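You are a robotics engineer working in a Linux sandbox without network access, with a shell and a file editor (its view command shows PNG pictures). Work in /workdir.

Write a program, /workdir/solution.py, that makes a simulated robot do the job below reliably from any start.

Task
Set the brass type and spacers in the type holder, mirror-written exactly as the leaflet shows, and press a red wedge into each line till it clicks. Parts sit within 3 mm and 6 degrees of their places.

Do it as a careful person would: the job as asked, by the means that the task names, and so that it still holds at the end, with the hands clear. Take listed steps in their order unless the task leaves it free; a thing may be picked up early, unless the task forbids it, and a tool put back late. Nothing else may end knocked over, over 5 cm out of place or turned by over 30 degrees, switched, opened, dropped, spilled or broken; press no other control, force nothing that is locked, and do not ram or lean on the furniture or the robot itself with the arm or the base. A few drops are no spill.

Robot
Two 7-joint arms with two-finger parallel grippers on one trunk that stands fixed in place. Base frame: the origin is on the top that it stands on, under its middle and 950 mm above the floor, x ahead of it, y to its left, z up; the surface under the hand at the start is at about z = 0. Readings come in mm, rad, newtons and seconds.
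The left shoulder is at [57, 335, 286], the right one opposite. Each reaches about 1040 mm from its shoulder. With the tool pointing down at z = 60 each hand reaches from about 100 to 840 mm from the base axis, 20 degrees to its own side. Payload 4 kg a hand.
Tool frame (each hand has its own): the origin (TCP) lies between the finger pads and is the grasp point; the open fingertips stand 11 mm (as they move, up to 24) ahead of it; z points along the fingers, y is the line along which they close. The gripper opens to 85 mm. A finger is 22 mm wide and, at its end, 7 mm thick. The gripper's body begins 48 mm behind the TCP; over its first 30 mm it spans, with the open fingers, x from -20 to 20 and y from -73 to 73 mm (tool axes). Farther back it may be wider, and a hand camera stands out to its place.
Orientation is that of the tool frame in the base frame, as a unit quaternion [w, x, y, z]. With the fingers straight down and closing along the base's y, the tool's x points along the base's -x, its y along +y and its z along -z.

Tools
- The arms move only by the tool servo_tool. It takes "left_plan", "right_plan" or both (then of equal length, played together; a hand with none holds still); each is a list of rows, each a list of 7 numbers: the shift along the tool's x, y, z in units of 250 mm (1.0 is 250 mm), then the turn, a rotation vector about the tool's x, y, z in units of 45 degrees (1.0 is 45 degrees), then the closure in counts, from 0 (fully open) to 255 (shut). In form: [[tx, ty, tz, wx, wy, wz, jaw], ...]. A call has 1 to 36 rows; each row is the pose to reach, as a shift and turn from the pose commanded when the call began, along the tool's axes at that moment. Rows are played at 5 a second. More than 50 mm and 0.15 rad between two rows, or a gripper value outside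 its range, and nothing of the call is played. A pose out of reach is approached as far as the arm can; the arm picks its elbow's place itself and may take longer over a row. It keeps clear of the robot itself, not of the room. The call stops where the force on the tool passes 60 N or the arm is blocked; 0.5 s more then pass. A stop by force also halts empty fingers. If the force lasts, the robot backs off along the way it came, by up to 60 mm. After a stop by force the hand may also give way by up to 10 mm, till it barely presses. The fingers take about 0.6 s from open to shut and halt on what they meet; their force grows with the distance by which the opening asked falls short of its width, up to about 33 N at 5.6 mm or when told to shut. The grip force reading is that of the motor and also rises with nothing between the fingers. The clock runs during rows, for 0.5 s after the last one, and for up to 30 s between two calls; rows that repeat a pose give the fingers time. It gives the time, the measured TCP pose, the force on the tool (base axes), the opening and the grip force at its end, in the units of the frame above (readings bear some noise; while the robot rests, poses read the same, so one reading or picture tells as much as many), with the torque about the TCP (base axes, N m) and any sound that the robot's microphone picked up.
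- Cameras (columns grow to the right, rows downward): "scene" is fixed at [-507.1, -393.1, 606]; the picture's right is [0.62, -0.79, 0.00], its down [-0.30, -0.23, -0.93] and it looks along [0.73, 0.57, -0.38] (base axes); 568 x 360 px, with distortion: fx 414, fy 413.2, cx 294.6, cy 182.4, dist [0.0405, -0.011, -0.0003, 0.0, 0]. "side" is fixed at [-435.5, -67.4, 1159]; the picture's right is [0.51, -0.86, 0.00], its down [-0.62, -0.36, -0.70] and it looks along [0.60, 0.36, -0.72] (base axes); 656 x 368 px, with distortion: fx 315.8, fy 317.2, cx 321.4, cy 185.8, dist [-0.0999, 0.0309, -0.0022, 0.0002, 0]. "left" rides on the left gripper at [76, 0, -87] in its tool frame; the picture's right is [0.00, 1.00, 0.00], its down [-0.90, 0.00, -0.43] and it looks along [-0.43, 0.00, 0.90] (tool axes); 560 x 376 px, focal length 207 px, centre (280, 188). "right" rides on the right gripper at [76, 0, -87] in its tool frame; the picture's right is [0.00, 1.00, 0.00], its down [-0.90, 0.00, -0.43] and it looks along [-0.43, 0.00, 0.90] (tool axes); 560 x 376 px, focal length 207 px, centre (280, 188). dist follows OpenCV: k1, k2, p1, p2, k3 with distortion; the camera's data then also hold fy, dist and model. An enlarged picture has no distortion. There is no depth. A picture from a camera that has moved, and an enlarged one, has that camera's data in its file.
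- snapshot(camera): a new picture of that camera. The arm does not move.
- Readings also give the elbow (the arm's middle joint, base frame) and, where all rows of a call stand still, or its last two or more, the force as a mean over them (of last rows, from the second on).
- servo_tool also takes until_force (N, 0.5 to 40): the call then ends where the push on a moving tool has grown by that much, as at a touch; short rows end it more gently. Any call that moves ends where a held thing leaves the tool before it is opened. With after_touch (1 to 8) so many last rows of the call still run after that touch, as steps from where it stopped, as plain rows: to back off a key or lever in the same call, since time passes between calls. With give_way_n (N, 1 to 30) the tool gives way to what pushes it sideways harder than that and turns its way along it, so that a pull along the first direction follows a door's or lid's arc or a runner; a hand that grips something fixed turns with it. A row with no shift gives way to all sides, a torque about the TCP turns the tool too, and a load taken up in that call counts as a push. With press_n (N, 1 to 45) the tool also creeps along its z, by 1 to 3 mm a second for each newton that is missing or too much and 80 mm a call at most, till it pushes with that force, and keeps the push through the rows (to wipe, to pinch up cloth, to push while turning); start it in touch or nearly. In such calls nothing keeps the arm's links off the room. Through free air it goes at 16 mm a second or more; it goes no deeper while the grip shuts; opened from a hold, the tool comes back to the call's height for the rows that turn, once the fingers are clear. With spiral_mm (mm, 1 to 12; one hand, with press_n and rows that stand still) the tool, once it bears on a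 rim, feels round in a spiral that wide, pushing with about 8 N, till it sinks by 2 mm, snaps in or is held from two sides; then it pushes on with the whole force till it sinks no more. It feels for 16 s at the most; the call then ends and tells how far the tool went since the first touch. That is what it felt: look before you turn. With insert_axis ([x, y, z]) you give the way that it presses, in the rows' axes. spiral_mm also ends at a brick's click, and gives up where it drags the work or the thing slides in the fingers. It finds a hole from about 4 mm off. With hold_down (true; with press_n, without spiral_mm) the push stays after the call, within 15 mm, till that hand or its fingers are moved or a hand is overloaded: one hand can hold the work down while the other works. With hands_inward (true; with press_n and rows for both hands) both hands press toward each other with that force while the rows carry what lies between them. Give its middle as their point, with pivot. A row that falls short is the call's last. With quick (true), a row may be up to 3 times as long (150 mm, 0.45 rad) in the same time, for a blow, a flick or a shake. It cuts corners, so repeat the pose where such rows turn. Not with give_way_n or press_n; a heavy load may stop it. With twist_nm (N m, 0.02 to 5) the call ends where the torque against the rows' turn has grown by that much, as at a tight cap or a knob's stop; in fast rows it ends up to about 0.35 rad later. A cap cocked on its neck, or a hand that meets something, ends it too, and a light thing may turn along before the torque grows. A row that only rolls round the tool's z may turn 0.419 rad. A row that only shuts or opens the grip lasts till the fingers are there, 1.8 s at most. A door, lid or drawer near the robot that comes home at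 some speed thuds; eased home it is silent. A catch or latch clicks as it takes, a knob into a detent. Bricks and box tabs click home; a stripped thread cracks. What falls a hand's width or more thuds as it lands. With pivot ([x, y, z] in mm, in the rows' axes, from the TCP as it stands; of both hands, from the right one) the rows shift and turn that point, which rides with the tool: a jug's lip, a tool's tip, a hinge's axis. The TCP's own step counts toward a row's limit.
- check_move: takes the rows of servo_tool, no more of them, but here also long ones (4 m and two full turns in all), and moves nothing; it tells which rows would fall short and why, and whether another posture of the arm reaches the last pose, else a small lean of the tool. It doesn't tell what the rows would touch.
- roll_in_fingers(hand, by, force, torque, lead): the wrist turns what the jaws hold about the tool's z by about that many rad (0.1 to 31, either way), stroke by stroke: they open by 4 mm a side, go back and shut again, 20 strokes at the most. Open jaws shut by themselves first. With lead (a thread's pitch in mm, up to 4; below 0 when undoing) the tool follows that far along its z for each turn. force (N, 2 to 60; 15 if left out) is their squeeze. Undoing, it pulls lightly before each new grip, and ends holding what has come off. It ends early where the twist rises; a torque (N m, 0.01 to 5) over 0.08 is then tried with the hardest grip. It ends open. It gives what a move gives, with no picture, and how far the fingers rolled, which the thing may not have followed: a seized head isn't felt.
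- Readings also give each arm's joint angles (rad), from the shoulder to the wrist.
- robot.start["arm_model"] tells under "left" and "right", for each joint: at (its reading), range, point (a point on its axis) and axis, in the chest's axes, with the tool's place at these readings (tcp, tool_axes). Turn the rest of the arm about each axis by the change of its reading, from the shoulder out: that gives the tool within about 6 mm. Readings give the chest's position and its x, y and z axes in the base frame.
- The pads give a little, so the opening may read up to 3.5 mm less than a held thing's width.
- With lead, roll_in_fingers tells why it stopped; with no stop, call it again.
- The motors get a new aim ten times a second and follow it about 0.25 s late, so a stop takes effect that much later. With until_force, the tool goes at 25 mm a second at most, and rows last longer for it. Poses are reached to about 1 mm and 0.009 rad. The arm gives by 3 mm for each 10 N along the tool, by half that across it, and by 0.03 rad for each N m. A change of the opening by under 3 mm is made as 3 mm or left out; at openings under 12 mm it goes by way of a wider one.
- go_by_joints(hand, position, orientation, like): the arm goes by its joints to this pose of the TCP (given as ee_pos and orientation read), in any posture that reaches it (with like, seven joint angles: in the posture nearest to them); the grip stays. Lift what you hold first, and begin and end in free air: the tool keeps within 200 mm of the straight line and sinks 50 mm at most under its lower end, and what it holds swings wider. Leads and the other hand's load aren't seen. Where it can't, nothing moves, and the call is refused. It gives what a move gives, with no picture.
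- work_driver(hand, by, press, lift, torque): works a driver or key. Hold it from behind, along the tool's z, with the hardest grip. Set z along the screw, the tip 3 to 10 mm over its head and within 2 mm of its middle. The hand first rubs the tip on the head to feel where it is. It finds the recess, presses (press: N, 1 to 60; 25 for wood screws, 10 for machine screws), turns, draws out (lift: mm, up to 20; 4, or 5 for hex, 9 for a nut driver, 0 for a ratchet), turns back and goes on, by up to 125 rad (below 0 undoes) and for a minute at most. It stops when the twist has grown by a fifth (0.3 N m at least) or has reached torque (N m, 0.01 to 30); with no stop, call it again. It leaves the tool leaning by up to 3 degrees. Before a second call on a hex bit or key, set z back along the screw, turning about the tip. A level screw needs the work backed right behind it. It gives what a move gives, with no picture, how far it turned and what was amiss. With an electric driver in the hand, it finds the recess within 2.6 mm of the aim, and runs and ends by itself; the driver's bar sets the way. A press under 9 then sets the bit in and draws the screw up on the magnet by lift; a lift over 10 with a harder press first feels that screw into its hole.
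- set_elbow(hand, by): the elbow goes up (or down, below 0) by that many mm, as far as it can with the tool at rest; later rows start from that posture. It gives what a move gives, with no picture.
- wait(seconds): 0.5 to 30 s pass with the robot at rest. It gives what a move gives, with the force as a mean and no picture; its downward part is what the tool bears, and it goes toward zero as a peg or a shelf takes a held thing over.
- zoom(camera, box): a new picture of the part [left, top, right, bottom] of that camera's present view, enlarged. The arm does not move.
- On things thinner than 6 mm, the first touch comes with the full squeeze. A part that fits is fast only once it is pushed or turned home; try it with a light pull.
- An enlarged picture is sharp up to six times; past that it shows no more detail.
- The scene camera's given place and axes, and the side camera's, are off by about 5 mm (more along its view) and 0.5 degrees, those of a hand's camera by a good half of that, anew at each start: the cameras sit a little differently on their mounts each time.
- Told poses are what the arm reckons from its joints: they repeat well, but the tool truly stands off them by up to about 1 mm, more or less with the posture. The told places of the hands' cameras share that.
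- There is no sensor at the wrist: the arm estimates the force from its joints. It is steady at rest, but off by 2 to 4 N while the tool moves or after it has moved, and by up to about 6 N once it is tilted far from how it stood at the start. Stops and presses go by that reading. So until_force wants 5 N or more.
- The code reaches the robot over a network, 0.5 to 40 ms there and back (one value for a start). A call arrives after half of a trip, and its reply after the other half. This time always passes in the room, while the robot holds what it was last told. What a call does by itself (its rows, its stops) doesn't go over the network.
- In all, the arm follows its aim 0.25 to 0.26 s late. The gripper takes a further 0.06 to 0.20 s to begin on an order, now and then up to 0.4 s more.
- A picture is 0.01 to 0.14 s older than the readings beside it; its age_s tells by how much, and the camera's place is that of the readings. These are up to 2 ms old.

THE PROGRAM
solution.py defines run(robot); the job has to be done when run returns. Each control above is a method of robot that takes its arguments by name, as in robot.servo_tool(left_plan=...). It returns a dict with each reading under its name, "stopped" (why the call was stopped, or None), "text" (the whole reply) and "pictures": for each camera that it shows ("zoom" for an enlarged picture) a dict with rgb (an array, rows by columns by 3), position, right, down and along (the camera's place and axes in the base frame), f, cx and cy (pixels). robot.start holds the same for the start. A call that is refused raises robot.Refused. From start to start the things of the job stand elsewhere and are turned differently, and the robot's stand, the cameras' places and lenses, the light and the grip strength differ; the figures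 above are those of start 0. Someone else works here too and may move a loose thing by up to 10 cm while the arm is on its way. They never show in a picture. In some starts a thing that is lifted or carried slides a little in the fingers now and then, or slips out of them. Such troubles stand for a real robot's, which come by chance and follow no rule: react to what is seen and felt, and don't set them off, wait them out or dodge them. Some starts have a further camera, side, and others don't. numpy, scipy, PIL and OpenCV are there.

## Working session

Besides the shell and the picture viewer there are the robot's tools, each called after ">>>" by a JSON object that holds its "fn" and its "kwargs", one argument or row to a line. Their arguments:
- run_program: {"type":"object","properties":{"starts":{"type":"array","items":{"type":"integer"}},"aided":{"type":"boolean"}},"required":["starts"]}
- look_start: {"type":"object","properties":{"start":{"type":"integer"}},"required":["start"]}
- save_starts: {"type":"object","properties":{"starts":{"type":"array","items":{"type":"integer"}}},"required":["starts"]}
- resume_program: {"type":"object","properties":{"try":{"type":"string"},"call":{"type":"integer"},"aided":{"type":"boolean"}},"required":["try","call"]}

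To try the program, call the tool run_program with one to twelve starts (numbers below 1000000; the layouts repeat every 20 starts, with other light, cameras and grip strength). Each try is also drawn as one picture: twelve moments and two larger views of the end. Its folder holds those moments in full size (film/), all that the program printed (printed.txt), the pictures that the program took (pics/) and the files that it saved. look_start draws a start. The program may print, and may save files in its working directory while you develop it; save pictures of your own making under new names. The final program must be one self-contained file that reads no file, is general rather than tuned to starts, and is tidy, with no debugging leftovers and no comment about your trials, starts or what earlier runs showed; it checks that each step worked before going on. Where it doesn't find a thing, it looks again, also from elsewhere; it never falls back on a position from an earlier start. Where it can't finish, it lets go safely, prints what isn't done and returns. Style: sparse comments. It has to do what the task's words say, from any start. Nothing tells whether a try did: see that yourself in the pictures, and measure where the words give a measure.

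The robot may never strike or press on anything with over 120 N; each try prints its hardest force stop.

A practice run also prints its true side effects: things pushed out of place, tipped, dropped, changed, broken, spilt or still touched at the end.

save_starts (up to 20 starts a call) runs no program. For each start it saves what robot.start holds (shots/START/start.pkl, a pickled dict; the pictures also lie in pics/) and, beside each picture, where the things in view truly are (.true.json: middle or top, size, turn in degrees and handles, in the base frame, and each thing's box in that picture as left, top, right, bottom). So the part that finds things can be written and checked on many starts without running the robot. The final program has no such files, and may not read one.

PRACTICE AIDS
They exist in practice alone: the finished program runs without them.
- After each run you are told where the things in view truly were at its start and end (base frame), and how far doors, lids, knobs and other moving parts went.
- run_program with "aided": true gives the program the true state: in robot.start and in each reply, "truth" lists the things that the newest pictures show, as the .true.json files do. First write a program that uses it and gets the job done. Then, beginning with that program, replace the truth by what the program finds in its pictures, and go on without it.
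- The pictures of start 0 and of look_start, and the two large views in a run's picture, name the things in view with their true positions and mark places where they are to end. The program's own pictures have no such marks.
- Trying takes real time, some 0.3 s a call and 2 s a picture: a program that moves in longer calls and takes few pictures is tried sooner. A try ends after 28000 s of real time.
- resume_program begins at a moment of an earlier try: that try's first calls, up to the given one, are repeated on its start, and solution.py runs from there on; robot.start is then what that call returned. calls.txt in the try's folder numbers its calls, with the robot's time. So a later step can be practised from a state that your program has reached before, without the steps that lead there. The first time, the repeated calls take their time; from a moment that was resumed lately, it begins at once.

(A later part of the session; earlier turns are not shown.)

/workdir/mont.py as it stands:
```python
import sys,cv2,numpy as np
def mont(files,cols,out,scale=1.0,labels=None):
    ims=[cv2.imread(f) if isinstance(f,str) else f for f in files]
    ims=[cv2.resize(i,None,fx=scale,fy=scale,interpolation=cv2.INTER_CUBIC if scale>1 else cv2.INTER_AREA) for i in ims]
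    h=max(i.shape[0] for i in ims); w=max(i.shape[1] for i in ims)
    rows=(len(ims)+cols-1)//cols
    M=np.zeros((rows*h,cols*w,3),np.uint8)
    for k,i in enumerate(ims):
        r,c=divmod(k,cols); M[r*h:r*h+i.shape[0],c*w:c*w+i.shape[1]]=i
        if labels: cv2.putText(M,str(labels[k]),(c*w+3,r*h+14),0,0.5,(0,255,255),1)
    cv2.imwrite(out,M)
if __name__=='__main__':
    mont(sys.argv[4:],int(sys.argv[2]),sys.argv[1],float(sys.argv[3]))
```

```bash
cd /workdir && cat dev/p3.py
```

```text
class Holder:
    """The holder and the pieces set in it, about its base's middle: x toward the plain end, y toward the first line."""

    name, colour, glyph, half = "holder", None, None, np.array([92.5, 44, 12.5])
    TOP, FLOOR, END, LANES, LANE = 25.0, 16.0, 80.5, (24.0, -24.0), 10.8

    def __init__(self):
        self.lines = [], []
        self.channels = [rectangle(-self.END, self.END, y - self.LANE, y + self.LANE, self.TOP) for y in self.LANES]
        self.strip = rectangle(-89.6, -82.75, -38, 38, self.TOP)
        self.corners = np.vstack([rectangle(-92.5, 92.5, -44, 44, z) for z in (0, self.TOP)])
        rims = strokes([e for corners in self.channels for e in loop(corners)], 2.0, 1.0)
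        paint = strokes(loop(self.strip), 2.0, 1.0)
        self.marks = (*(np.concatenate(pair) for pair in zip(rims, paint)), np.vstack([np.cross(EZ, rims[1]), 0 * paint[1]]))
        walls = [(0, 0, 92.5, 13.2), (0, 39.4, 92.5, 4.6), (0, -39.4, 92.5, 4.6), (86.5, 0, 6, 44), (-86.5, 0, 6, 44)]
        self.frame = [(Pose([x, y, self.TOP / 2]), np.array([a, b, self.TOP / 2])) for x, y, a, b in walls]
        self.frame.append((Pose([0, 0, self.FLOOR / 2]), np.array([92.5, 44, self.FLOOR / 2])))

    @property
    def pieces(self):
        return [*self.lines[0], *self.lines[1]]

    @property
    def boxes(self):
        return self.frame + [piece.box for piece in self.pieces]

    @property
    def skin(self):
        top = grid(np.linspace(-92, 92, 47), np.linspace(-43, 43, 23), self.TOP).reshape(-1, 3)
        top[(np.abs(top[:, 0]) < self.END) & (np.abs(np.abs(top[:, 1]) - self.LANES[0]) < self.LANE), 2] = self.FLOOR
        return np.vstack([top, self.marks[0]] + [piece.pose(piece.shape.skin) for piece in self.pieces])

    def filled_to(self, line):
        return min((piece.pose.p[0] - piece.shape.half[0] for piece in self.lines[line]), default=99)

    def outline(self, eye):
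        points, bare = self.marks[0], np.ones(len(self.marks[0]), bool)
        for line, y in enumerate(self.LANES):
            end = self.filled_to(line) - 4
            bare &= (np.abs(points[:, 1] - y) > 12) | (points[:, 0] < max(end, -82))
        parts = [[part[bare] for part in self.marks]]
        for piece in self.pieces:
            points, along, lengths, dark = piece.shape.outline(eye - piece.pose.p)
            top = points[:, 2] > piece.shape.half[2] - 0.1
            parts.append([points[top] + piece.pose.p, along[top], 0.25 * lengths[top], dark[top]])
        return [np.concatenate(part) for part in zip(*parts)]

    def slot(self, shape, line):
        """Where the line's next piece goes."""
        start = min(self.END, self.filled_to(line))
        x = (start - self.END) / 2 if shape.name == "wedge" else start - shape.half[0]
        return Pose([x, self.LANES[line], self.FLOOR + shape.half[2]])

    def slack(self, line):
        """By how much the line could be pushed together."""
        return max(0.0, self.END - sum(2 * piece.shape.half[0] for piece in self.lines[line]) - self.filled_to(line))

    def add(self, shape, line, x):
        """Notes a piece as set at x, and those before it as pushed along by it."""
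        pieces = self.lines[line]
        pieces.append(Piece(shape, Pose([x, self.LANES[line], self.FLOOR + shape.half[2]])))
        pieces[-1].sure = True
        widths = np.array([2 * piece.shape.half[0] for piece in pieces])
        packed = self.END - np.cumsum(widths) + widths / 2
        gaps = np.clip(packed - [piece.pose.p[0] for piece in pieces], 0, None)
        for piece, x in zip(pieces, packed - np.minimum.accumulate(gaps[::-1])[::-1]):
            piece.pose.p[0] = x


def spot_holder(holder, view, centre, half, yaws=range(0, 360, 4)):
    """The holder's rough pose and likeness, from a top view of it with the pieces set so far."""
    step = 2.0
    drawing = np.full((97, 97, 3), 130, np.float32)
    paints = [(c, (30, 30, 30)) for c in holder.channels] + [(holder.strip, (150, 25, 25))]
    tints = {"brass": (125, 95, 45), "grey": (140, 140, 140), "red": (150, 25, 25)}
    paints += [(piece.corners[:4], tints[piece.shape.colour]) for piece in holder.pieces]
    for corners, colour in paints:
        cv2.fillPoly(drawing, [np.int32(16 * (corners[:, :2] / step + 48))], colour, shift=4)
    mask = cv2.fillPoly(np.zeros((97, 97), np.float32), [np.int32(holder.corners[:4, :2] / step + 48)], 1)
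    xs, ys = (np.arange(c - h - 96, c + h + 97, step) for c, h in zip(centre, half))
    points = grid(xs, ys, holder.TOP)
    mix = np.float32([[0.3, 0.5, 0.2], [1.5, -1.5, 0]])
    photo = cv2.transform(np.where(view.sees(points)[..., None], view.sample(view.rgb, points), np.float32(100)), mix)
    drawing = cv2.GaussianBlur(cv2.transform(drawing, mix), (0, 0), 0.8)
    best = (-1.0, None)
    for yaw in yaws:
        turn = cv2.getRotationMatrix2D((48, 48), -yaw, 1)
        pattern, where = cv2.warpAffine(drawing, turn, (97, 97)), np.round(cv2.warpAffine(mask, turn, (97, 97)))
        likeness = np.nan_to_num(cv2.matchTemplate(photo, pattern, cv2.TM_CCOEFF_NORMED, mask=where), posinf=0, neginf=0)
        row, col = np.unravel_index(np.where(likeness <= 1, likeness, 0).argmax(), likeness.shape)
        if likeness[row, col] > best[0]:
            best = likeness[row, col], Pose([xs[col + 48], ys[row + 48], 0], about(EZ, yaw))
    return best


def calibrate(views, holder):
    """Finds how the camera truly sits on the hand, and the holder's pose, from views all round it."""
    spots = [spot_holder(holder.shape, view, holder.pose.p[:2], (20, 20), [holder.pose.yaw])[1].p for view in views]
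    A = np.vstack([np.c_[np.eye(2), -view.told.R[:2, :2]] for view in views])
    rough = np.linalg.lstsq(A, np.concatenate([spot[:2] for spot in spots]), rcond=None)[0]
    holder.pose, mount = Pose([*rough[:2], 0], about(EZ, holder.pose.yaw)), Pose([*rough[2:], 0])
    stiffness = np.array([4, 4, 6, 0.008, 0.008, 0.008, 1e3, 1e3, 0.1, 0.002, 0.002, 1e3]) ** -2.0
    for reach in (4, 4, 3, 2, 1.2, 0.8, 0.6, 0.6):
        state = np.r_[mount.p, turn_of(mount.R), holder.pose.p * EZ, np.cross(EZ, holder.pose.R[:, 2])]
        A, b = np.diag(stiffness), -stiffness * state
        for view in views:
            view.pose = view.told * mount
            points, normal, offset, clarity, lengths = holder.evidence(view, reach, ())
            weight = lengths * clarity ** 2 / (1 + (2 * offset / reach) ** 2)
            J = np.c_[-normal @ view.pose.R, -np.cross(points - view.pose.p, normal) @ view.pose.R,
                      normal, np.cross(points - holder.pose.p, normal)]
            A, b = A + J.T @ (J * weight[:, None]), b + J.T @ (weight * offset)
        step = np.linalg.solve(A, b).reshape(4, 3)
        mount, holder.pose = mount * Pose(step[0], spin(step[1])), holder.pose.moved(step[2], step[3])
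    for view in views:
        view.pose = view.told * mount
    holder.judge(views)
    return mount


# ---------------------------------------------------------------- moving

DOWN = np.diag([-1.0, 1.0, -1.0])
TIP, WRIST, UPPER_ARM, FOREARM = 24.0, 333.5, 420.8, 314.3
FINGER = (11, 0, 7.5, 0, 24), (7, 0, 13.5, 7, 24), (11, 0, 15, 24, 40), (14, 4, 34, 40, 58), (20, -4, 48, 58, 72)
CAMERA = Pose([76, 0, -87 - TIP], np.array([[0, 1, 0], [-0.902, 0, -0.432], [-0.432, 0, 0.902]]).T)


def hand_at(p, yaw, tilt=0.0):
    """A fingertip pose; yaw 0 has the camera toward the robot, and a tilt above 0 raises the camera."""
    return Pose(p, about(EZ, yaw) @ DOWN @ about(EY, tilt))


def hand_boxes(gap):
    """The fingers, their links, the gripper's body, the wrist and the camera about the fingertips' middle."""
    parts = [(0, side * (gap + inner + outer) / 2, x, (outer - inner) / 2, low, high) for side in (-1, 1)
             for x, inner, outer, low, high in FINGER]
    parts += [(0, 0, 22, 70, 72, 102), (0, 0, 48, 48, 102, 380), (50, 0, 50, 50, 98, 160)]
    return [(Pose([x, y, -(low + high) / 2]), np.array([wide, deep, (high - low) / 2])) for x, y, wide, deep, low, high in parts]


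class Arm:
    """One arm; its poses are those of the point between the fingertips."""

    def __init__(self, robot, side):
        self.robot, self.side = robot, side
        self.sign = 1 if side == "left" else -1
        self.shoulder = np.array([57.0, 335 * self.sign, 286])
        self.lens = robot.start["pictures"][side]
        self.mount, self.balance, self.offsets = Pose(), 1.0, []
        self.jaw, self.clicked, self.trail = 0, False, []
        self.note(robot.start)

    def note(self, reply, aim=None):
        """Takes in the readings, and keeps track of the pose commanded, from which rows count."""
        w, x, y, z = reply[self.side + "_orientation"]
        self.pose = Pose(reply[self.side + "_ee_pos"], Rotation.from_quat([x, y, z, w]).as_matrix()) * Pose(TIP * EZ)
        if aim is None or reply["stopped"] or self.miss(aim) > 3:
            aim = self.pose
        self.aim = aim.moved(0.15 * (self.pose.p - aim.p), 0.15 * turn_of(self.pose.R @ aim.R.T))
        self.gap, self.joints = reply[self.side + "_grip_width"], np.degrees(reply[self.side + "_joint angles"])
        self.elbow, self.stopped = reply[self.side + "_elbow"], reply.get("stopped")
        self.listen(reply)
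        self.force = np.array(reply[self.side + "_ft_force"])

    def listen(self, reply):
        sounds = [line for line in reply.get("text", "").splitlines() if line.startswith("heard")]
        self.clicked |= any("snap" in sound or "click" in sound for sound in sounds)

    def twist(self, pose):
        """How far the hand is wound up from the end of its last joint's travel, in degrees."""
        return self.sign * (pose.yaw - bearing(pose(-WRIST * EZ) - self.shoulder)) % 360

    def highest_elbow(self, pose):
        arm = pose(-WRIST * EZ) - self.shoulder
        span, way = np.linalg.norm(arm), unit(arm)
        ahead = min((UPPER_ARM ** 2 - FOREARM ** 2 + span ** 2) / (2 * span), UPPER_ARM)
        return self.shoulder + ahead * way + np.sqrt(UPPER_ARM ** 2 - ahead ** 2) * unit(EZ - way[2] * way)

    def strain(self, pose, spare=0.0):
        """How awkward a pose is for the arm; endless if it is out of reach."""
        wrist = pose(-WRIST * EZ)
        forearm = unit(wrist - self.highest_elbow(pose))
        hinge = unit(np.cross(forearm, pose.R[:, 2]))
        bend, swivel = np.degrees(np.arccos(np.clip([forearm @ pose.R[:, 2], hinge @ unit(np.cross(EZ, forearm))], -1, 1)))
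        simple = 180 - self.twist(pose)
        roll = max(abs(simple), abs(simple + wrap(self.sign * (bearing(hinge @ pose.R * [1, -1, 0]) - 90) - simple)))
        if not 250 + spare < np.linalg.norm(wrist - self.shoulder) < 724 - spare or bend > 107 or roll > 166:
            return np.inf
        return 0.08 * max(0, roll - 90) + 0.2 * max(0, roll - 140) + 0.5 * max(0, 22 - bend) + 0.3 * max(0, swivel - 80)

    def reaches(self, pose, spare=0.0):
        return self.strain(pose, spare) < np.inf

    def pointing_down(self, pose, p):
        """The upright pose at p in which the last joint is wound as far as in this pose."""
        return hand_at(p, bearing(p - self.shoulder) + self.sign * self.twist(pose))

    def route(self, goal, height):
        """Corners of a level way to above the goal; a leaning hand is righted before it turns, lest the wrist flip."""
        a, b = (Pose([*pose.p[:2], height], pose.R) for pose in (self.pose, goal))
        if abs(self.twist(a) - self.twist(b)) < 25 or max(a.R[2, 2], b.R[2, 2]) < -0.95:
            return [a, b]
        return [a, self.pointing_down(a, 0.75 * a.p + 0.25 * b.p), self.pointing_down(b, 0.25 * a.p + 0.75 * b.p), b]

    def path(self, goals, step, start=None):
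        """Poses along straight lines through the goals, turning the way that the last joint allows."""
        at, path = start or self.aim, []
        wound = self.twist(at)
        wound += 360 * round((180 - self.joints[6] - wound) / 360)
        for goal in goals:
            swing = wrap(bearing(goal(-WRIST * EZ) - self.shoulder) - bearing(at(-WRIST * EZ) - self.shoulder))
            shortest = wrap(self.twist(goal) - wound)
            end = wound + shortest if abs(shortest) < 25 or self.wrist_flipped else self.twist(goal)
            turn = self.sign * (end - wound) + swing
            a, b = (turn_of(about(EZ, -pose.yaw) @ pose.R @ DOWN) for pose in (at, goal))
            angle = np.hypot(np.radians(turn), np.linalg.norm(b - a))
            n = int(max((np.linalg.norm(goal.p - at.p) + TIP * np.linalg.norm(b - a)) / step, angle / 0.135)) + 1
            path += [Pose(at.p + k * (goal.p - at.p), about(EZ, at.yaw + k * turn) @ spin(a + k * (b - a)) @ DOWN)
                     for k in np.arange(1, n + 1) / n]
            at, wound = goal, end
        return path

    def move(self, *goals, gap=None, step=40.0, rest=0, **options):
        """Goes through the goals; tells whether it went all the way."""
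        if gap is not None:
            self.jaw = float(np.clip(255 * (1 - gap / 85.2), 0, 255))
        path = self.path(goals, step) or [self.aim]
        self.trail = [self.aim, *path]
        path += path[-1:] * rest
        while path:
            origin, rows = (self.aim * Pose(-TIP * EZ)).inv(), []
            while path and len(rows) < 36:
                row = origin * path[0] * Pose(-TIP * EZ)
                if angle_of(row.R) > 170:
                    break
                rows.append([*map(float, row.p / 250), *map(float, turn_of(row.R) / (np.pi / 4)), self.jaw])
                aim = path.pop(0)
            self.note(self.robot.servo_tool(**{self.side + "_plan": rows}, **options), aim)
            if self.stopped or self.miss(aim) > 6 and "press_n" not in options:
                return False
        return True

    def way_back(self):
        """The poses of the last move, from where it got to back to where it began."""
        return self.trail[np.argmin([self.miss(pose) for pose in self.trail])::-1]

    def miss(self, goal):
        return np.linalg.norm(goal.p - self.pose.p) + 0.5 * angle_of(goal.R @ self.pose.R.T)

    @property
    def wrist_flipped(self):
        return abs(self.joints[4]) > 90 and self.joints[5] < 0

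    @property
    def shoulder_wound(self):
        return abs(self.joints[0]) > 130

    def raise_elbow(self):
        if self.highest_elbow(self.pose)[2] - self.elbow[2] > 45:
            with suppress(self.robot.Refused):
                self.note(self.robot.set_elbow(hand=self.side, by=200))

    def unwind(self, goal):
        """Goes by the joints to a goal in free air, into the plain posture with the elbow up."""
        tcp = goal * Pose(-TIP * EZ)
        x, y, z, w = Rotation.from_matrix(tcp.R).as_quat().tolist()
        like = np.radians([-bearing(tcp.p - self.shoulder), 10, 0, 95, 0, 75, 180 - self.twist(goal)])
        with suppress(self.robot.Refused):
            self.note(self.robot.go_by_joints(hand=self.side, position=tcp.p.tolist(), orientation=[w, x, y, z],
                                              like=like.tolist()))

    def picture(self, points):
        """An enlarged view that takes in the points."""
        size = np.array(self.lens["rgb"].shape[1::-1])
        q = (self.pose * CAMERA * self.mount).inv()(points)
        uv = [self.lens["cx"], self.lens["cy"]] + self.lens["f"] * q[:, :2] / np.maximum(q[:, 2:], 1)
        low, high = np.clip(uv.min(0), 0, size), np.clip(uv.max(0), 0, size)
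        half = max(*(high - low) / size, 1 / 6) * size / 2
        mid = np.clip((low + high) / 2, half, size - half)
        reply = self.robot.zoom(camera=self.side, box=[*map(float, mid - half), *map(float, mid + half)])
        self.listen(reply)
        picture = reply["pictures"]["zoom"]
        # The camera's told place is brought into step with the hand's.
        self.offsets.append((self.pose * CAMERA).p - picture["position"])
        view = View(dict(picture, position=picture["position"] + np.mean(self.offsets, 0)), self.mount, self.balance)
        hand = self.pose * Pose((TIP - np.interp(self.gap, [22, 45, 85], [24, 22, 11])) * -EZ)
        view.screens = [(hand * pose, half + 1) for pose, half in hand_boxes(self.gap)[:2 * len(FINGER)]]
        return view
```

```bash
cd /workdir && sed -n 1,330p dev/p5.py
```

```text
# ---------------------------------------------------------------- the job

class GiveUp(Exception):
    pass


class Mishap(Exception):
    """A step went wrong in a way that can be put right."""


def around(centre, x, y, heights=(0, 30)):
    return np.vstack([rectangle(-x, x, -y, y, z) for z in heights]) + [centre[0], centre[1], 0]


def cube(centre, half):
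    return around(centre, half, half, (centre[2] - half / 2, centre[2] + half / 2))


def plausible(piece):
    return piece.match > (0.5 if piece.shape.glyph and piece.standing else 0.38)


class Job:
    HOME_YAW, LOOK_HEIGHT, SURVEY_HEIGHT = 90.0, 105.0, 165.0
    TILES = (-70, -165), (-70, -325), (115, -325), (115, -165), (115, -5)
    OUTER_TILES = (-70, -5), (-70, 100), (115, 100), (115, -440), (-70, -440)

    def __init__(self, robot):
        self.robot, self.arm, self.forme = robot, Arm(robot, "left"), Holder()
        self.scene, self.held = Scene(self.arm), None
        self.last_seen, self.to_search, self.pad_give = None, None, []

    # Getting about

    def clear_the_way(self):
        other = Arm(self.robot, "right")
        for arm in (other, self.arm):
            arm.move(Pose([*arm.pose.p[:2], max(arm.pose.p[2], 340)], arm.pose.R))
        other.move(hand_at([250, -470, 400], -130))

    def rise(self, height):
        self.go(Pose([*self.arm.pose.p[:2], max(height, self.arm.pose.p[2])], self.arm.pose.R))

    def go(self, *goals, step=None, **options):
        """Moves the hand, and notices if it loses what it holds."""
        arm, start = self.arm, self.arm.pose.p
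        done = arm.move(*goals, step=step or (25 if self.held else 40), **options)
        if self.held and arm.stopped:
            arm.move(rest=2)
        if self.held and arm.gap < 4:
            log('LOST', self.held.name, arm.gap, arm.pose.p)
            back, lost = (start - arm.pose.p) * [1, 1, 0], self.held
            self.held = None
            self.last_seen = self.to_search = arm.pose.p + unit(back) * min(60, np.linalg.norm(back))
            self.rise(75)
            raise Mishap(f"the {lost.name} slipped out of the fingers")
        return done

    def safe_height(self, goal, gap):
        """The lowest height at which the hand and its load clear everything on the way to the goal."""
        arm, scene = self.arm, self.scene
        load = [(Pose(self.held.pose.p), np.abs(self.held.pose.R) @ self.held.shape.half)] if self.held else []
        things = np.vstack([scene.solids(), scene.clutter]) if scene.holder else np.zeros((0, 3))
        height = max(arm.pose.p[2], goal.p[2], 45)
        while True:
            ways = arm.route(goal, height)
            checks = (distances(pose, gap, things, load) for pose in arm.path(ways, 15, ways[0]))
            if all(min(gaps.min(initial=99), lowest - 20) > 8 for gaps, lowest in checks):
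                return height
            height += 10

    def travel(self, goal, gap=None):
        """Takes the hand over what is in the way; by feel, if it has to leave the open space."""
        arm = self.arm
        cramped = self.scene.holder and max(map(self.scene.among_tall_things, (arm.pose, goal))) > 5
        caution = {"until_force": 12} if cramped else {}
        for attempt in range(3):
            if self.scene.holder and (attempt == 2 or arm.wrist_flipped or arm.shoulder_wound):
                self.rise(150)
                middle = np.r_[self.scene.anchor + [40, -150], 330]
                self.go(arm.pointing_down(arm.pose, middle))
                arm.unwind(hand_at(middle, self.HOME_YAW))
                log('UNWIND', arm.joints)
            arm.raise_elbow()
            height = self.safe_height(goal, max(arm.gap, gap or 0)) + 60 * attempt
            if height > arm.pose.p[2] + 3 and gap is not None:
                self.rise(height)
            first, *between, last = arm.route(goal, height)
            rising, sinking = (2 * (height > end.p[2] + 3) for end in (arm.pose, goal))
            if self.go(*[first] * rising, *between, *[last] * sinking, goal, gap=gap, rest=2, **caution):
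                return
            log('TRAVEL failed', attempt, arm.stopped, arm.miss(goal), arm.joints)
            self.go(*arm.way_back())
        raise Mishap("the arm could not get where it had to")

    def lookout(self, p, yaw):
        """A pose near p, at its height, that the arm can take and that keeps off the tall things."""
        p, anchor = np.array(p, float), self.scene.anchor
        if p[2] < 320:
            p[:2] = np.clip(p[:2], (anchor[0] - 170, max(anchor[1] - 400, -270)), anchor + [140, 20])
        for _ in range(100):
            way = (p - self.arm.shoulder) * [1, 1, 0]
            twist = (yaw - bearing(way)) % 360
            pose = hand_at(p, yaw + np.clip(twist, 30, 330) - twist)
            if self.arm.reaches(pose, 8):
                break
            p += 5 * (unit(unit(way) - EY) if np.linalg.norm(way) < 400 else -unit(way))
        return pose

    def look(self, points, eye, height, yaw=HOME_YAW):
        """A view of the points with the camera above eye and the fingertips at this height."""
        goal = self.lookout([*(eye[:2] + 76 * about(EZ, yaw)[:2, 0]), height], yaw)
        if self.held:
            self.travel(goal)
        else:
            with suppress(Mishap):
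                self.travel(goal, gap=85)
        view = self.arm.picture(points)
        if self.held:
            view.screens.append((self.arm.pose * self.held.pose, self.held.shape.half + 3))
        return view

    # Finding things

    def find_holder(self):
        scene = self.scene
        looks = [(eye, 330) for eye in ([330, 110], [330, -60], [430, 250], [250, 280], [480, 0])]
        if scene.holder:
            looks.insert(0, (scene.holder.pose.p[:2] - [0, 60], 190))
        for eye, height in looks:
            middle = np.add(eye, [0, 0.27 * height])
            view = self.look(around(middle, 220, 220), np.array(eye), height)
            likeness, pose = spot_holder(self.forme, view, middle, (150, 170))
            log('holder', likeness, pose.p, pose.yaw)
            holder = Piece(self.forme, pose).fit([view], (4, 3, 2, 1.2), play=RESTING)
            log('holder match', holder.match)
            if likeness > 0.6 or likeness > 0.4 and holder.match > 0.55:
                scene.holder = holder
                scene.anchor = pose.p[:2] if scene.anchor is None else scene.anchor
                return
        raise GiveUp("the type holder was not found")

    def track_holder(self, views):
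        """Refits the holder; tells whether it was still about where it had been."""
        holder = self.scene.holder
        screens = [(holder.pose * piece.pose, piece.shape.half) for piece in self.forme.pieces]
        seen = Piece(self.forme, holder.pose).fit(views, screens=screens, play=RESTING)
        log('channel', seen.match, Piece(self.forme, seen.pose).judge(views, screens, seen.pose.R[:, 0]).match, sp(holder.pose.inv() * seen.pose))
        found = seen.match > 0.45 and seen.judge(views, screens, across=seen.pose.R[:, 0]).match > 0.35
        if found:
            holder.pose = seen.pose
        return found

    def calibrate_camera(self):
        holder, views = self.scene.holder, []
        for yaw, height, side in ((30, 200, 50), (120, 200, -50), (210, 200, 50), (290, 200, -40),
                                  (270, 90, 0), (180, 90, 0), (90, 90, 0), (20, 90, 0)):
            eye = holder.pose.p - 25 * EY + about(EZ, yaw) @ [-55, side, 0]
            views.append(self.look(holder.pose(rectangle(-100, 100, -48, 48, Holder.TOP)), eye, height, yaw))
        mount = calibrate(views, holder)
        log('mount', sp(mount), 'holder', sp(holder.pose), 'match', holder.match, [round(Piece(self.forme, holder.pose).judge([v]).match, 2) for v in views])
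        if min(holder.judge([view]).match for view in views) < 0.35:
            return False
        rib = holder.pose(grid(np.arange(-70, 70, 2), np.arange(-8, 9), Holder.TOP))
        self.arm.mount, self.arm.balance = mount, 125 / np.mean([view.sample(view.rgb, rib) for view in views[:4]], (0, 1, 2))
        return True

    def scan(self, centre, half, height, spread, top):
        """Four views of a patch from its corners; near the tall things, two of them with the hand turned round."""
        x, y = self.scene.anchor
        middle = np.array([np.clip(centre[0], x - 170 + spread, x + 140 - spread), centre[1], 0])
        near, points = half[1] - 0.27 * (height + 85), around(centre, *half, (0, top - 7))
        corners = (90, 0, -0.8), (90, 1.2, -1), (90, 1.4, 0.8), (90, 0.2, 1)
        if centre[1] - near - 1.3 * spread > y - 90:
            corners = (270, 1.2, -1), (270, 1, 0.8), *corners[1:3]
        return [self.look(points, middle + about(EZ, yaw) @ [-near - back * spread, side * spread, 0], height, yaw)
                for yaw, back, side in corners]

    def top_near(self, spot, reach):
        """The greatest height at which a loose piece's top can be near the spot."""
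        return 37 if outside(np.array([[*spot[:2], 0]]), [self.scene.holder.box], reach)[0] else 66

    def take_stock(self, views, centre, half, covered, guesses, top):
        """Notes afresh the pieces on a patch of the table."""
        scene = self.scene
        beyond = [piece for piece in scene.loose if not covered(piece.pose.p)]
        fixed = [scene.holder] + [p for p in beyond if p.sure and (np.abs(p.pose.p[:2] - centre) < half + 40).all()]
        known = []
        for piece in scene.loose:
            seeing = [view for view in views if view.sees(piece.pose.p)]
            if piece.sure and piece not in beyond:
                again = Piece(piece.shape, piece.pose).fit(seeing, (1.8, 1.2, 0.8, 0.6), scene.holder.boxes)
                if again.match > 0.38 and angle_of(again.pose.R @ piece.pose.R.T) < 8:
                    again.pose.R, again.sure = piece.pose.R, True
                    known.append(again)
        found, cloud = find_pieces(views, centre, half, fixed, known, guesses, top)
        scene.loose = [piece for piece in found if covered(piece.pose.p)]
        scene.loose += [p for p in beyond if all(overlap(p.box, other.box) < 2 for other in scene.loose)]
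        scene.loose += [p for p in found if not covered(p.pose.p) and all(overlap(p.box, other.box) < 2 for other in scene.loose)]
        return [piece for piece in found if piece in scene.loose and not piece.sure], cloud

    def survey(self, tiles, anywhere=False):
        """Looks over tiles of the table; anywhere takes in the top of the holder too."""
        scene, half = self.scene, np.array([112, 90])
        tiles = scene.anchor + tiles
        top = max(self.top_near(tile, 90) for tile in tiles) if anywhere else 37
        views = [view for tile in tiles for view in self.scan(tile, half, self.SURVEY_HEIGHT, 70, top)]
        keep('survey%04d' % _count[0], dict(views=pack(views), anchor=scene.anchor, holder=(scene.holder.pose.p, scene.holder.pose.R), tiles=tiles, top=top, state=snapshot(self)))
        if top > 37:
            self.check_line_ends()

        def covered(points):
            return (np.abs(points[..., None, :2] - tiles) < half - 10).all(-1).any(-1)

        centre, reach = (tiles.max(0) + tiles.min(0)) / 2, np.ptp(tiles, axis=0) / 2 + half
        found, (points, ways) = self.take_stock(views, centre, reach, covered, (), top)
        for piece in found:
            piece.sure = piece.standing and piece.score > 70 and covered(piece.pose.p)
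            log('  found', show(piece))
        scene.note_clutter(points, ways, covered)

    def read_from_the_side(self, piece):
        """Looks at a lying letter's face, and again if that turns out to be on another side."""
        screens = self.scene.holder.boxes + [other.box for other in self.scene.loose if other.sure]
        for _ in range(3):
            facing = unit(piece.pose.R[:, 2] * [1, 1, 0])
            views = [*piece.views, self.look(cube(piece.pose.p, 25), piece.pose.p + 160 * facing, 90, bearing(-facing))]
            piece = identify(piece.fit(views, (1.0, 0.6), screens), views, screens)
            if piece.pose.R[:, 2] @ facing > 0.5 or abs(piece.pose.R[2, 2]) > 0.72:
                break
        return piece

    def examine(self, guess):
        """Looks closely at where a piece seems to be and notes afresh what lies there."""
        scene, spot, half = self.scene, guess.pose.p, np.array([30, 30])
        top = self.top_near(spot, 15)
        views = self.scan(spot, (34, 28), self.LOOK_HEIGHT + top - 37, 65, top)
        keep('near%04d' % _count[0], dict(views=pack(views), spot=spot, top=top, state=snapshot(self)))

        def covered(point):
            return np.linalg.norm(point[:2] - spot[:2]) < 18

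        scene.loose = [piece for piece in scene.loose if np.linalg.norm(piece.pose.p[:2] - spot[:2]) > 8]
        for piece in self.take_stock(views, spot[:2], half, covered, [guess], top)[0]:
            scene.loose.remove(piece)
            if covered(piece.pose.p) and piece.shape.glyph and abs(piece.pose.R[2, 2]) < 0.72 and piece.score > 22:
                log('  first', show(piece))
                piece = self.read_from_the_side(piece)
            piece.sure = covered(piece.pose.p) and piece.score > (28 if piece.name == "wide" else 20)
            log('  examined', show(piece), piece.sure)
            if piece.sure:
                scene.forget_clutter(piece)
                if piece.lean < 6 and abs(piece.bottom) < 1.5:
                    piece.pose = piece.lying_at(piece.pose.p)
            if piece.sure or not covered(piece.pose.p) and piece.score > 22:
                scene.loose.append(piece)

    def stand_in_for(self, name):
        """A lying letter of about this width that was taken for one of which there are too many."""
        counts, shape = Counter(piece.name for piece in self.scene.loose + self.forme.pieces if piece.sure), SHAPES[name]
        for piece in sorted(self.scene.loose, key=lambda p: not self.just_handled(p)):
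            if (piece.sure and shape.glyph and piece.shape.glyph and not piece.standing
                    and counts[piece.name] > STOCK[piece.name] and abs(piece.shape.half[0] - shape.half[0]) < 1.3):
                piece.shape = shape
                return piece

    def just_handled(self, piece):
        return self.last_seen is not None and np.linalg.norm(piece.pose.p[:2] - self.last_seen[:2]) < 28

    def find(self, name):
        """A piece of this name whose pose is known; looks ever farther afield for it."""
        scene, searches = self.scene, [self.TILES, self.OUTER_TILES, self.TILES]
        if self.to_search is not None:
            self.survey([self.to_search[:2] - scene.anchor], anywhere=True)
            self.to_search = None
        elif self.last_seen is not None:
            searches.insert(0, [self.last_seen[:2] - scene.anchor])
        for _ in range(60):
            named = sorted((p for p in scene.loose if p.name == name),
                           key=lambda p: (not self.just_handled(p), not p.sure, not p.upright, -p.score))
            if named and named[0].sure:
                return named[0]
            if piece := self.stand_in_for(name):
                return piece
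            unsure = sorted((p for p in scene.loose if not p.sure and (p.shape.colour == "red") == (name == "wedge")),
                            key=lambda p: (p.shape.colour != SHAPES[name].colour, -p.score))
            if named or unsure:
                self.examine((named + unsure)[0])
            elif searches:
                self.survey(searches.pop(0), anywhere=True)
            else:
                break
        raise GiveUp(f"no {name} was found")

    def view_holder(self):
        """Two views of the whole holder, which is refitted to them."""
        for _ in range(2):
            holder = self.scene.holder
            points = holder.pose(around([0, 0], 95, 48, [30]))
            views = [self.look(points, holder.pose.p + [side, -50, 0], 110) for side in (-35, 35)]
            if self.track_holder(views):
                break
            self.find_holder()
        return views

    def still_set(self, piece, views):
        holder = self.scene.holder
        screens = [(holder.pose * pose, half) for pose, half in self.forme.boxes if pose is not piece.pose]
        seen = Piece(piece.shape, holder.pose * piece.pose).fit(views, (2, 1.2, 0.8, 0.6), screens, RESTING)
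        off = (holder.pose * piece.pose).inv() * seen.pose
        log('  still', piece.name, seen.match, sp(off))
        return seen.match > (0.42 if piece.shape.glyph else 0.3) and np.linalg.norm(off.p) < 3 and angle_of(off.R) < 6

    def check_line_ends(self):
        """Takes pieces that were knocked out of an open line's end off the list of those set."""
        views = self.view_holder()
        for pieces in self.forme.lines:
            while pieces and pieces[-1].name != "wedge" and not self.still_set(pieces[-1], views):
                self.scene.loose.append(Piece(pieces[-1].shape, self.scene.holder.pose * pieces.pop().pose))

    # Handling pieces

    def pick(self, piece, grip):
        arm, scene = self.arm, self.scene
        hand = piece.pose * grip.hand
        up = unit(EZ - hand.R[2, 1] * hand.R[:, 1])
        clear = (piece.corners @ up).max() - hand.p @ up + 11 * abs(hand.R[:, 0] @ up)
        self.travel(hand.moved((clear + 14) * up), gap=grip.gap)
```

```bash
cd /workdir && sed -n 330,600p dev/p5.py; cat dev/dbg.py; cat mk.sh fin.py sub.py
```

```text
        self.travel(hand.moved((clear + 14) * up), gap=grip.gap)
        view = arm.picture(cube(piece.pose.p, 22))
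        others = scene.holder.boxes + [other.box for other in scene.loose if other is not piece and other.sure]
        seen = Piece(piece.shape, piece.pose).fit([view], screens=others, play=RESTING)
        log('hover', show(seen), 'shift', seen.pose.p - piece.pose.p, wrap(seen.pose.yaw - piece.pose.yaw))
        piece.sure, self.last_seen = False, piece.pose.p
        if not plausible(seen):
            raise Mishap(f"the {piece.name} is not where it was seen")
        hand = seen.pose * grip.hand
        self.go(hand.moved((clear + 4) * up))
        self.go(hand, until_force=8)
        miss = hand.inv()(arm.pose.p)
        if np.linalg.norm(miss) < 3:
            self.go(gap=0)
        excess = arm.gap - grip.width - np.median(self.pad_give or [0])
        log('closed', arm.gap, grip.width, excess, miss, arm.force)
        gripped = excess < 1.5 and (excess > -3.5 if grip.on_faces else arm.gap > 6)
        # A spacer's two long sides differ by a millimetre only, which the fingers tell better than the camera.
        rolled = (piece.shape.colour == "grey" and grip.on_faces and abs(grip.hand.R[0, 1]) < 0.5
                  and 0.6 < excess * np.sign(20.5 - grip.width) < 1.5)
        if rolled:
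            piece.pose, piece.sure = seen.pose * Pose(R=about(EX, 90)), True
        elif not gripped:
            scene.failed.append(hand)
        if rolled or not gripped:
            self.go(gap=grip.gap)
            self.go(arm.aim.moved((clear + 14) * up))
            raise Mishap(f"the {piece.name} was not gripped as planned")
        scene.failed.clear()
        if piece.shape.glyph and piece.upright and grip.width == BODY:
            self.pad_give.append(arm.gap - BODY)
        self.held = Piece(piece.shape, (grip.hand * Pose(miss * [1, 0, 1])).inv())
        scene.loose.remove(piece)
        self.go(arm.aim.moved((clear + 14) * up))

    def check_hold(self, points=()):
        """A view of the held piece, which also tells where it sits in the fingers now."""
        arm = self.arm
        expected = arm.pose * self.held.pose
        view = arm.picture(np.vstack([cube(expected.p, 22), *points]))
        seen = in_the_fingers(Piece(self.held.shape, expected), view, arm.pose)
        log('hold', seen.match, seen.match, sp(expected.inv() * seen.pose), 'across', np.linalg.norm(np.cross(seen.pose.p - expected.p, unit(expected.p - view.pose.p))), 'gap', arm.gap)
        if seen.match > 0.4:
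            self.held.pose = arm.pose.inv() * seen.pose
        view.screens.append(seen.box)
        return view

    def release(self):
        arm = self.arm
        piece, self.held = Piece(self.held.shape, arm.pose * self.held.pose), None
        self.go(gap=np.ptp(piece.corners @ arm.pose.R[:, 1]) + 7)
        self.go(arm.aim.moved(30 * EZ), rest=1)
        self.last_seen = piece.pose.p
        return piece

    def put_down(self, goal):
        """Stands the held piece on the table; it has to be looked at again before it is trusted."""
        self.travel(goal.moved(14 * EZ) * self.held.pose.inv())
        self.check_hold()
        hand = goal * self.held.pose.inv()
        if not self.arm.reaches(hand):
            hand = Pose(goal.p, self.arm.pose.R) * Pose(-self.held.pose.p)
        lowest = min((hand * self.held.pose)(self.held.shape.corners)[:, 2].min(), lowest_point(hand, self.arm.gap))
        hand = hand.moved(-lowest * EZ)
        self.go(hand.moved(7 * EZ))
        self.go(hand.moved(-0.3 * EZ), until_force=6, step=2)
        log('put', self.arm.pose.p - hand.p, self.arm.force)
        self.scene.loose.append(self.release())

    def put_aside(self):
        spot = self.scene.free_spots(self.scene.solids())[0]
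        self.put_down(Piece(self.held.shape, self.arm.pose * self.held.pose).lying_at(spot))

    def beside(self, slot):
        return self.scene.holder.pose(around([slot.p[0], slot.p[1] / 3], 45, 40, [Holder.TOP]))

    def fit_to_set(self):
        """Whether the held piece sits in the fingers so that they stay off the rim and the piece before."""
        shape, hand = self.held.shape, self.held.pose.inv()
        tips = hand([[11, 0, 0], [-11, 0, 0]])
        return (tips[:, 2].min() + shape.half[2] > Holder.TOP - Holder.FLOOR - 0.5 and tips[:, 0].max() < shape.half[0] + 2
                and tips[:, 2].min() < shape.half[2] - 2 and -hand.R[2, 2] > 0.83)

    def line_up(self, slot, shift):
        """Brings the held piece to a place above its slot, by sight."""
        def goal():
            return self.scene.holder.pose * slot.moved(shift) * self.held.pose.inv()

        for _ in range(5):
            if not (self.fit_to_set() and self.arm.reaches(goal())):
                break
            self.travel(goal())
            if not self.track_holder([self.check_hold([self.beside(slot)])]):
                self.find_holder()
            elif self.arm.miss(goal()) < 4 and self.fit_to_set():
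                return
        raise Mishap(f"the {self.held.name} could not be lined up with its place")

    def insert(self, line):
        arm, scene, shape = self.arm, self.scene, self.held.shape
        slot, wedge = self.forme.slot(shape, line), shape.name == "wedge"
        back, above = (0, 1.7) if wedge else (4, 1.2)

        def hand(x, y, z):
            return scene.holder.pose * slot.moved([x, y, z]) * self.held.pose.inv()

        for side in (0, 0.7, -0.7, 1.4, -1.4):
            self.line_up(slot, [-back, 0, 28])
            self.go(hand(-back, side, 25))
            self.go(hand(-back, side, above), until_force=7, step=5)
            height = (arm.pose.p - hand(0, 0, 0).p)[2]
            log('lowered', hand(-back, 0, 0).inv()(arm.pose.p), arm.force)
            if height < (7.5 if wedge else 4.5):
                break
            self.go(arm.aim.moved(12 * EZ))
        else:
            self.to_search = arm.pose.p
            raise Mishap(f"the {shape.name} did not go down into the channel")
        if not wedge:
            self.go(hand(self.forme.slack(line) + 0.5, side / 2, height + 0.2), step=2.5)
            log('slid', self.forme.slack(line), hand(0, 0, 0).inv()(arm.pose.p), arm.force)
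        piece = self.release()
        view = arm.picture(self.beside(slot))
        view.screens.append(piece.box)
        tracked = self.track_holder([view])
        view.screens.pop()
        piece.pose = scene.holder.pose * slot.moved(max(0, height) * wedge * EZ)
        piece.fit([view], screens=scene.holder.boxes, play=RESTING)
        log('SET', shape.name, piece.match, sp((scene.holder.pose * slot).inv() * piece.pose))
        piece.sure = tracked and plausible(piece) and scene.seated(piece, line)
        scene.loose.append(piece)
        if not tracked:
            self.view_holder()
        return piece

    def press_wedge(self, wedge):
        """Presses on the wedge with the shut fingers; tells whether it clicked."""
        arm = self.arm
        top = wedge.pose.p + wedge.shape.half[2] * EZ
        for lean in (0, 3, 6, 9, 12):
            away_from_shoulder = about(np.cross(EZ, top - arm.shoulder), lean)
            hand = Pose(top, away_from_shoulder @ self.scene.holder.pose.R) * Pose(-6 * EX, FLIP)
            if arm.reaches(hand, 3):
                break
        self.travel(hand.moved(14 * EZ), gap=0)
        self.go(hand.moved(-2.5 * EZ), until_force=6)
        log('touch', arm.pose.p - hand.p, arm.force)
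        for force in (18, 32, 45):
            if not arm.clicked:
                self.go(press_n=force, rest=5)
                log('press', force, arm.pose.p - hand.p, arm.force, arm.clicked)
        self.go(hand.moved(22 * EZ), rest=1)
        return arm.clicked

    def drag(self, piece):
        """Draws a piece that lies in a channel away from the line's end, with the shut fingers pressed on it."""
        arm, holder = self.arm, self.scene.holder
        way = -holder.pose.R[:, 0]
        shift = way * np.clip(holder.pose.inv()(piece.pose.p)[0] + Holder.END - 19, 0, 35)
        hand = hand_at([*(piece.pose.p + 6 * way)[:2], Holder.TOP - 3], bearing(way))
        self.travel(hand.moved(28 * EZ), gap=0)
        self.go(hand, until_force=6)
        log('drag touch', arm.pose.p, arm.force)
        self.go(arm.aim.moved(shift), step=3, press_n=8)
        log('dragged', arm.pose.p, arm.force)
        self.go(arm.aim.moved(28 * EZ))
        piece.pose, piece.sure = piece.pose.moved(shift), False
        self.last_seen = piece.pose.p

    def clear_away(self, pieces, line):
        """Takes a step toward having the first of these pieces out of the way; tells whether there was one to take."""
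        for piece in pieces:
            if not piece.sure:
                self.examine(piece)
                return True
            if piece.name not in SPARES and (plan := self.scene.plan(piece, line, aside=True)):
                piece.pose, grip, goal = plan
                self.pick(piece, grip)
                self.put_down(goal)
                return True
        return False

    def advance(self, name, line, moves):
        """Takes one more step toward having this piece in the line's next place."""
        scene = self.scene
        seated = [piece for piece in scene.loose if piece.name == name and piece.sure and scene.seated(piece, line)]
        piece = seated[0] if seated else self.find(name)
        if not scene.seated(piece, line):
            if not scene.on_holder(piece) and self.clear_away(filter(scene.on_holder, scene.loose), line):
                return
            if not (plan := scene.plan(piece, line, moves)):
                if scene.on_holder(piece) and piece.bottom < Holder.TOP - 3:
                    return self.drag(piece)
                piece.sure = self.clear_away(scene.neighbours(piece), line)
                return
            piece.pose, grip, goal = plan
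            self.arm.clicked = False
            self.pick(piece, grip)
            return self.put_down(goal) if goal else self.insert(line)
        if name == "wedge" and not self.press_wedge(piece):
            piece.sure = False
            return self.view_holder()
        scene.loose.remove(piece)
        self.forme.add(piece.shape, line, scene.holder.pose.inv()(piece.pose.p)[0])
        self.last_seen = None
        save_state(self, name)

    def set_type(self):
        self.clear_the_way()
        for _ in range(3):
            self.find_holder()
            if self.calibrate_camera():
                break
        else:
            raise GiveUp("the hand's camera could not be matched to the holder")
        self.survey(self.TILES)
        save_state(self, 'start')
        self.set_lines()

    def set_lines(self):
        steps = Counter()
        for line, names in enumerate(LINES):
            while (count := len(self.forme.lines[line])) < len(names):
                steps[line, count] += 1
                if steps[line, count] > 20:
                    raise GiveUp(f"the {names[count]} could not be set in line {line + 1}")
                log('=====', names[count])
                try:
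                    if self.held:
                        self.put_aside()
                    self.advance(names[count], line, steps[line, count] - 1)
                except (Mishap, self.robot.Refused) as mishap:
                    print(f"Trying again: {mishap}.")
                    log('MISHAP', mishap)

    def faults(self):
        views = self.view_holder()
        return [f"the {piece.name} in line {line + 1} is not seen in its place"
                for line, pieces in enumerate(self.forme.lines) for piece in pieces if not self.still_set(piece, views)]

    def withdraw(self):
        """Puts down what the hand still holds and takes the hand up, clear of everything."""
        with suppress(Mishap, self.robot.Refused):
            if self.held:
                self.put_aside()
        with suppress(Mishap, self.robot.Refused):
            self.rise(140)
            if self.scene.holder and not self.held:
                self.travel(self.lookout([*(self.scene.anchor + [40, -120]), 250], self.HOME_YAW), gap=85)


def run(robot):
    job = Job(robot)
    try:
        job.set_type()
        faults = job.faults()
    except Exception as trouble:
        log(_tb.format_exc())
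        faults = [str(trouble)]
        faults += [f"line {line + 1} still lacks {' '.join(names[len(done):])}"
                   for line, (names, done) in enumerate(zip(LINES, job.forme.lines)) if len(done) < len(names)]
    job.withdraw()
    print("Not done: " + "; ".join(faults) if faults else "Both lines are set and their wedges have clicked.")


import pickle as _pickle, time as _time, traceback as _tb
np.set_printoptions(precision=2, suppress=True, linewidth=250)
_log = open('log.txt', 'a'); _t0 = _time.time(); _count = [0]
def log(*a):
    _log.write('[%d %.0f] ' % (_count[0], _time.time() - _t0) + ' '.join('%.2f' % b if isinstance(b, (float, np.floating)) else str(b) for b in a) + '\n'); _log.flush()
def keep(name, thing):
    _pickle.dump(thing, open(name + '.pkl', 'wb'))
def pack(views):
    return [v.raw for v in views]
_view_init = View.__init__
def _init(self, picture, mount, balance=1.0):
    _view_init(self, picture, mount, balance); self.raw = dict(picture=picture, mount=(mount.p, mount.R), balance=balance, call=_count[0])
View.__init__ = _init
_picture = Arm.picture
def _pic(self, points):
    v = _picture(self, points); v.raw.update(screens=[(p.p, p.R, h) for p, h in v.screens], hand=(self.pose.p, self.pose.R), gap=self.gap)
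    keep('view%04d' % _count[0], v.raw); return v
Arm.picture = _pic
class Spy:
    def __init__(self, robot):
        self._r = robot; self.start = dict(robot.start); self.Refused = robot.Refused
        if 'left' not in self.start.get('pictures', {}):
            r = robot.snapshot(camera='left'); _count[0] += 1
            self.start['pictures'] = dict(left=r['pictures']['left'], right=r['pictures']['left'])
            if 'left_ee_pos' not in self.start: self.start.update({k: v for k, v in robot.wait(seconds=0.5).items() if k != 'pictures'}); _count[0] += 1
    def __getattr__(self, name):
        def call(**kw):
            _count[0] += 1; r = getattr(self._r, name)(**kw)
            if 'left_ee_pos' in r:
                odd = [l for l in r['text'].split('\n') if not l.startswith(('left_', 'right_', 'chest', 'head pan', 'clock', 'truth', 'left joints', 'right joints')) and 'joints allow' not in l]
                with open('moves.txt', 'a') as f: f.write(f"{_count[0]} {name} {len(kw.get('left_plan', []))} t {r['clock']} p {r['left_ee_pos']} F {r['left_ft_force']} w {r['left_grip_width']} j {r['left_joint angles']} el {r['left_elbow']} {odd or ''}\n")
                if odd and name == 'servo_tool' and not any('as much as was asked' in l for l in odd): log('TEXT', odd)
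            return r
        return call

def show(p): return f'{p.name} sc {p.score:.0f} m {p.match:.2f} at {np.round(p.pose.p,1)} up {np.round(p.pose.R[2],1)} lean {p.lean:.0f} low {p.corners[:,2].min():.1f} yaw {wrap(p.pose.yaw):.0f}'
def sp(P): return f'{np.round(P.p,2)} {np.round(np.degrees(turn_of(P.R)),1)}'
def snapshot(job):
    S = job.scene; f = lambda p: (p.name, p.pose.p.copy(), p.pose.R.copy(), p.score, p.match, p.sure)
    return dict(call=_count[0], mount=(job.arm.mount.p, job.arm.mount.R), balance=job.arm.balance, jaw=job.arm.jaw, anchor=S.anchor,
         holder=(S.holder.pose.p, S.holder.pose.R), loose=[f(p) for p in S.loose], lines=[[f(p) for p in l] for l in job.forme.lines], clutter=S.clutter, tall=S.tall, give=job.pad_give)
def save_state(job, tag):
    keep('state_%s_%04d' % (tag, _count[0]), snapshot(job))
def load_state(job, d):
    def g(t):
        p = Piece(SHAPES[t[0]], Pose(t[1], t[2])); p.score, p.match, p.sure = t[3:]; return p
    S = job.scene; _count[0] += d['call']; job.arm.mount = Pose(*d['mount']); job.arm.balance = d['balance']; job.arm.jaw = d['jaw']; S.anchor = d['anchor']
    S.holder = Piece(job.forme, Pose(*d['holder'])); S.loose = [g(t) for t in d['loose']]; job.forme.lines = tuple([g(t) for t in l] for l in d['lines']); S.clutter, S.tall = d['clutter'], d['tall']; job.pad_give = d.get('give', [])
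_run = run
def run(robot):
    try: _run(Spy(robot))
    except Exception: log(_tb.format_exc()); print('CRASH')
#!/bin/bash
cd /workdir; cat dev/p0.py dev/p1.py dev/p2.py dev/p3.py dev/p4.py dev/p5.py $(for f in "$@"; do echo dev/$f.py; done) > solution.py; python -m py_compile solution.py; wc -l solution.py
import re, subprocess
src = ''.join(open(f'dev/p{i}.py').read() for i in range(6))
out = []
for line in src.split('\n'):
    s = line.strip()
    if re.match(r'(log|keep|save_state)\(', s):
        continue
    if s.startswith('self.force = '):
        continue
    out.append(line)
open('solution.py', 'w').write('\n'.join(out).rstrip('\n') + '\n')
subprocess.run('python -m py_compile solution.py; wc -l solution.py; grep -nE "log\\(|keep\\(|save_state|_count|_tb|\\.force" solution.py; python -m pyflakes solution.py 2>/dev/null', shell=True)
def sub(f,a,b):
    f='/workdir/dev/'+f+'.py'; s=open(f).read(); assert s.count(a)==1,(f,a,s.count(a)); open(f,'w').write(s.replace(a,b))
```

```bash
cd /workdir && ls runs/027_start409 runs/027_start409/film; cat runs/027_start409/printed.txt | cut -c1-400; cat t34.py; cat lib.py; head -5 runs/027_start409/calls.txt
```

```text
runs/027_start409:
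calls.txt
film
film.png
pics
printed.txt
solution.py

runs/027_start409/film:
00_0s.png
01_29s.png
02_67s.png
03_130s.png
04_168s.png
05_264s.png
06_351s.png
07_509s.png
08_627s.png
09_781s.png
10_1076s.png
11_1165s.png
Trying again: the N slipped out of the fingers.
Trying again: the I slipped out of the fingers.
Trying again: the wide slipped out of the fingers.
Both lines are set and their wedges have clicked.
import pickle,cv2,numpy as np,sys
s=pickle.load(open(f'shots/{sys.argv[1]}/start.pkl','rb'))
ims=[]
for k,p in s['pictures'].items():
    print(k,p['rgb'].shape,p['position'],p['f'])
    I=p['rgb'][...,::-1]
    if k!='right': ims.append(cv2.resize(I,None,fx=2,fy=2,interpolation=cv2.INTER_CUBIC))
W=max(i.shape[1] for i in ims)
cv2.imwrite('o.png',np.vstack([np.pad(i,((0,0),(0,W-i.shape[1]),(0,0))) for i in ims]))
import sys,pickle,time,glob,os
os.environ['OPENBLAS_NUM_THREADS']='1'
for f in('p0','p1','p2','p3','p4','p5'):
    if os.path.exists(f'/workdir/dev/{f}.py'): exec(compile(open(f'/workdir/dev/{f}.py').read(),f'dev/{f}.py','exec'))
from mont import mont
cv2.setNumThreads(1)
np.set_printoptions(precision=2,suppress=True,linewidth=220)
def L(f): return pickle.load(open(f,'rb'))
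def log(*a): print(*['%.2f'%b if isinstance(b,(float,np.floating)) else b for b in a])
def unpack(raw,mount=None,balance=None):
    if isinstance(raw,list): return [unpack(r,mount,balance) for r in raw]
    v=View(raw['picture'],mount or Pose(*raw['mount']),raw['balance'] if balance is None else balance); v.raw=raw
    v.screens=[(Pose(p,R),h) for p,R,h in raw.get('screens',[])]; return v
def draw(v,things=(),boxes=(),k=1,col=(0,255,0)):
    I=np.ascontiguousarray(v.raw['picture']['rgb'][...,::-1]); I=cv2.resize(I,None,fx=k,fy=k,interpolation=cv2.INTER_CUBIC)
    for t in things:
        p=t.pose(t.shape.outline(t.pose.inv()(v.pose.p))[0]); p=p[v.sees(p)]
        for u in (v.pixels(p)+.5)*k-.5: cv2.circle(I,tuple(np.int32(u*16)),10,col,-1,cv2.LINE_AA,4)
    for P,h in boxes:
        c=P(np.vstack([rectangle(-h[0],h[0],-h[1],h[1],z) for z in(-h[2],h[2])])); u=np.int32((v.pixels(c)+.5)*k)
        for a,b in [(i,(i+1)%4) for i in range(4)]+[(4+i,4+(i+1)%4) for i in range(4)]+[(i,i+4) for i in range(4)]: cv2.line(I,tuple(u[a]),tuple(u[b]),(255,255,0),1)
    return I
def show(p): return f'{p.name:5s} sc {p.score:4.0f} m {p.match:.2f} at {np.round(p.pose.p,1)} up {np.round(p.pose.R[2],1)} lean {p.lean:.0f} low {p.corners[:,2].min():.1f} yaw {wrap(p.pose.yaw):.0f}'
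def sp(P): return f'{np.round(P.p,2)} {np.round(np.degrees(turn_of(P.R)),1)}'
def state(f):
    d=L(f) if isinstance(f,str) else f; g=lambda t: (lambda p:(setattr(p,'score',t[3]),setattr(p,'match',t[4]),setattr(p,'sure',t[5]),p)[-1])(Piece(SHAPES[t[0]],Pose(t[1],t[2])))
    arm=Arm.__new__(Arm); arm.sign=1; arm.shoulder=np.array([57.,335,286])
    S=Scene(arm); S.anchor=d['anchor']; S.holder=Piece(Holder(),Pose(*d['holder'])); S.loose=[g(t) for t in d['loose']]; S.holder.shape.lines=tuple([g(t) for t in l] for l in d['lines']); S.clutter,S.tall=d['clutter'],d['tall']; return S
def view(d,n): return unpack(L(f'{d}/view{n:04d}.pkl'))
_state0=state
def state(f):
    S=_state0(f)
    for p in S.holder.shape.pieces: p.pose.p[2]=Holder.FLOOR+p.shape.half[2]
    return S
1 0.9 s servo_tool
2 1.7 s servo_tool
3 5.7 s servo_tool
4 10.6 s servo_tool
5 14.6 s servo_tool
```

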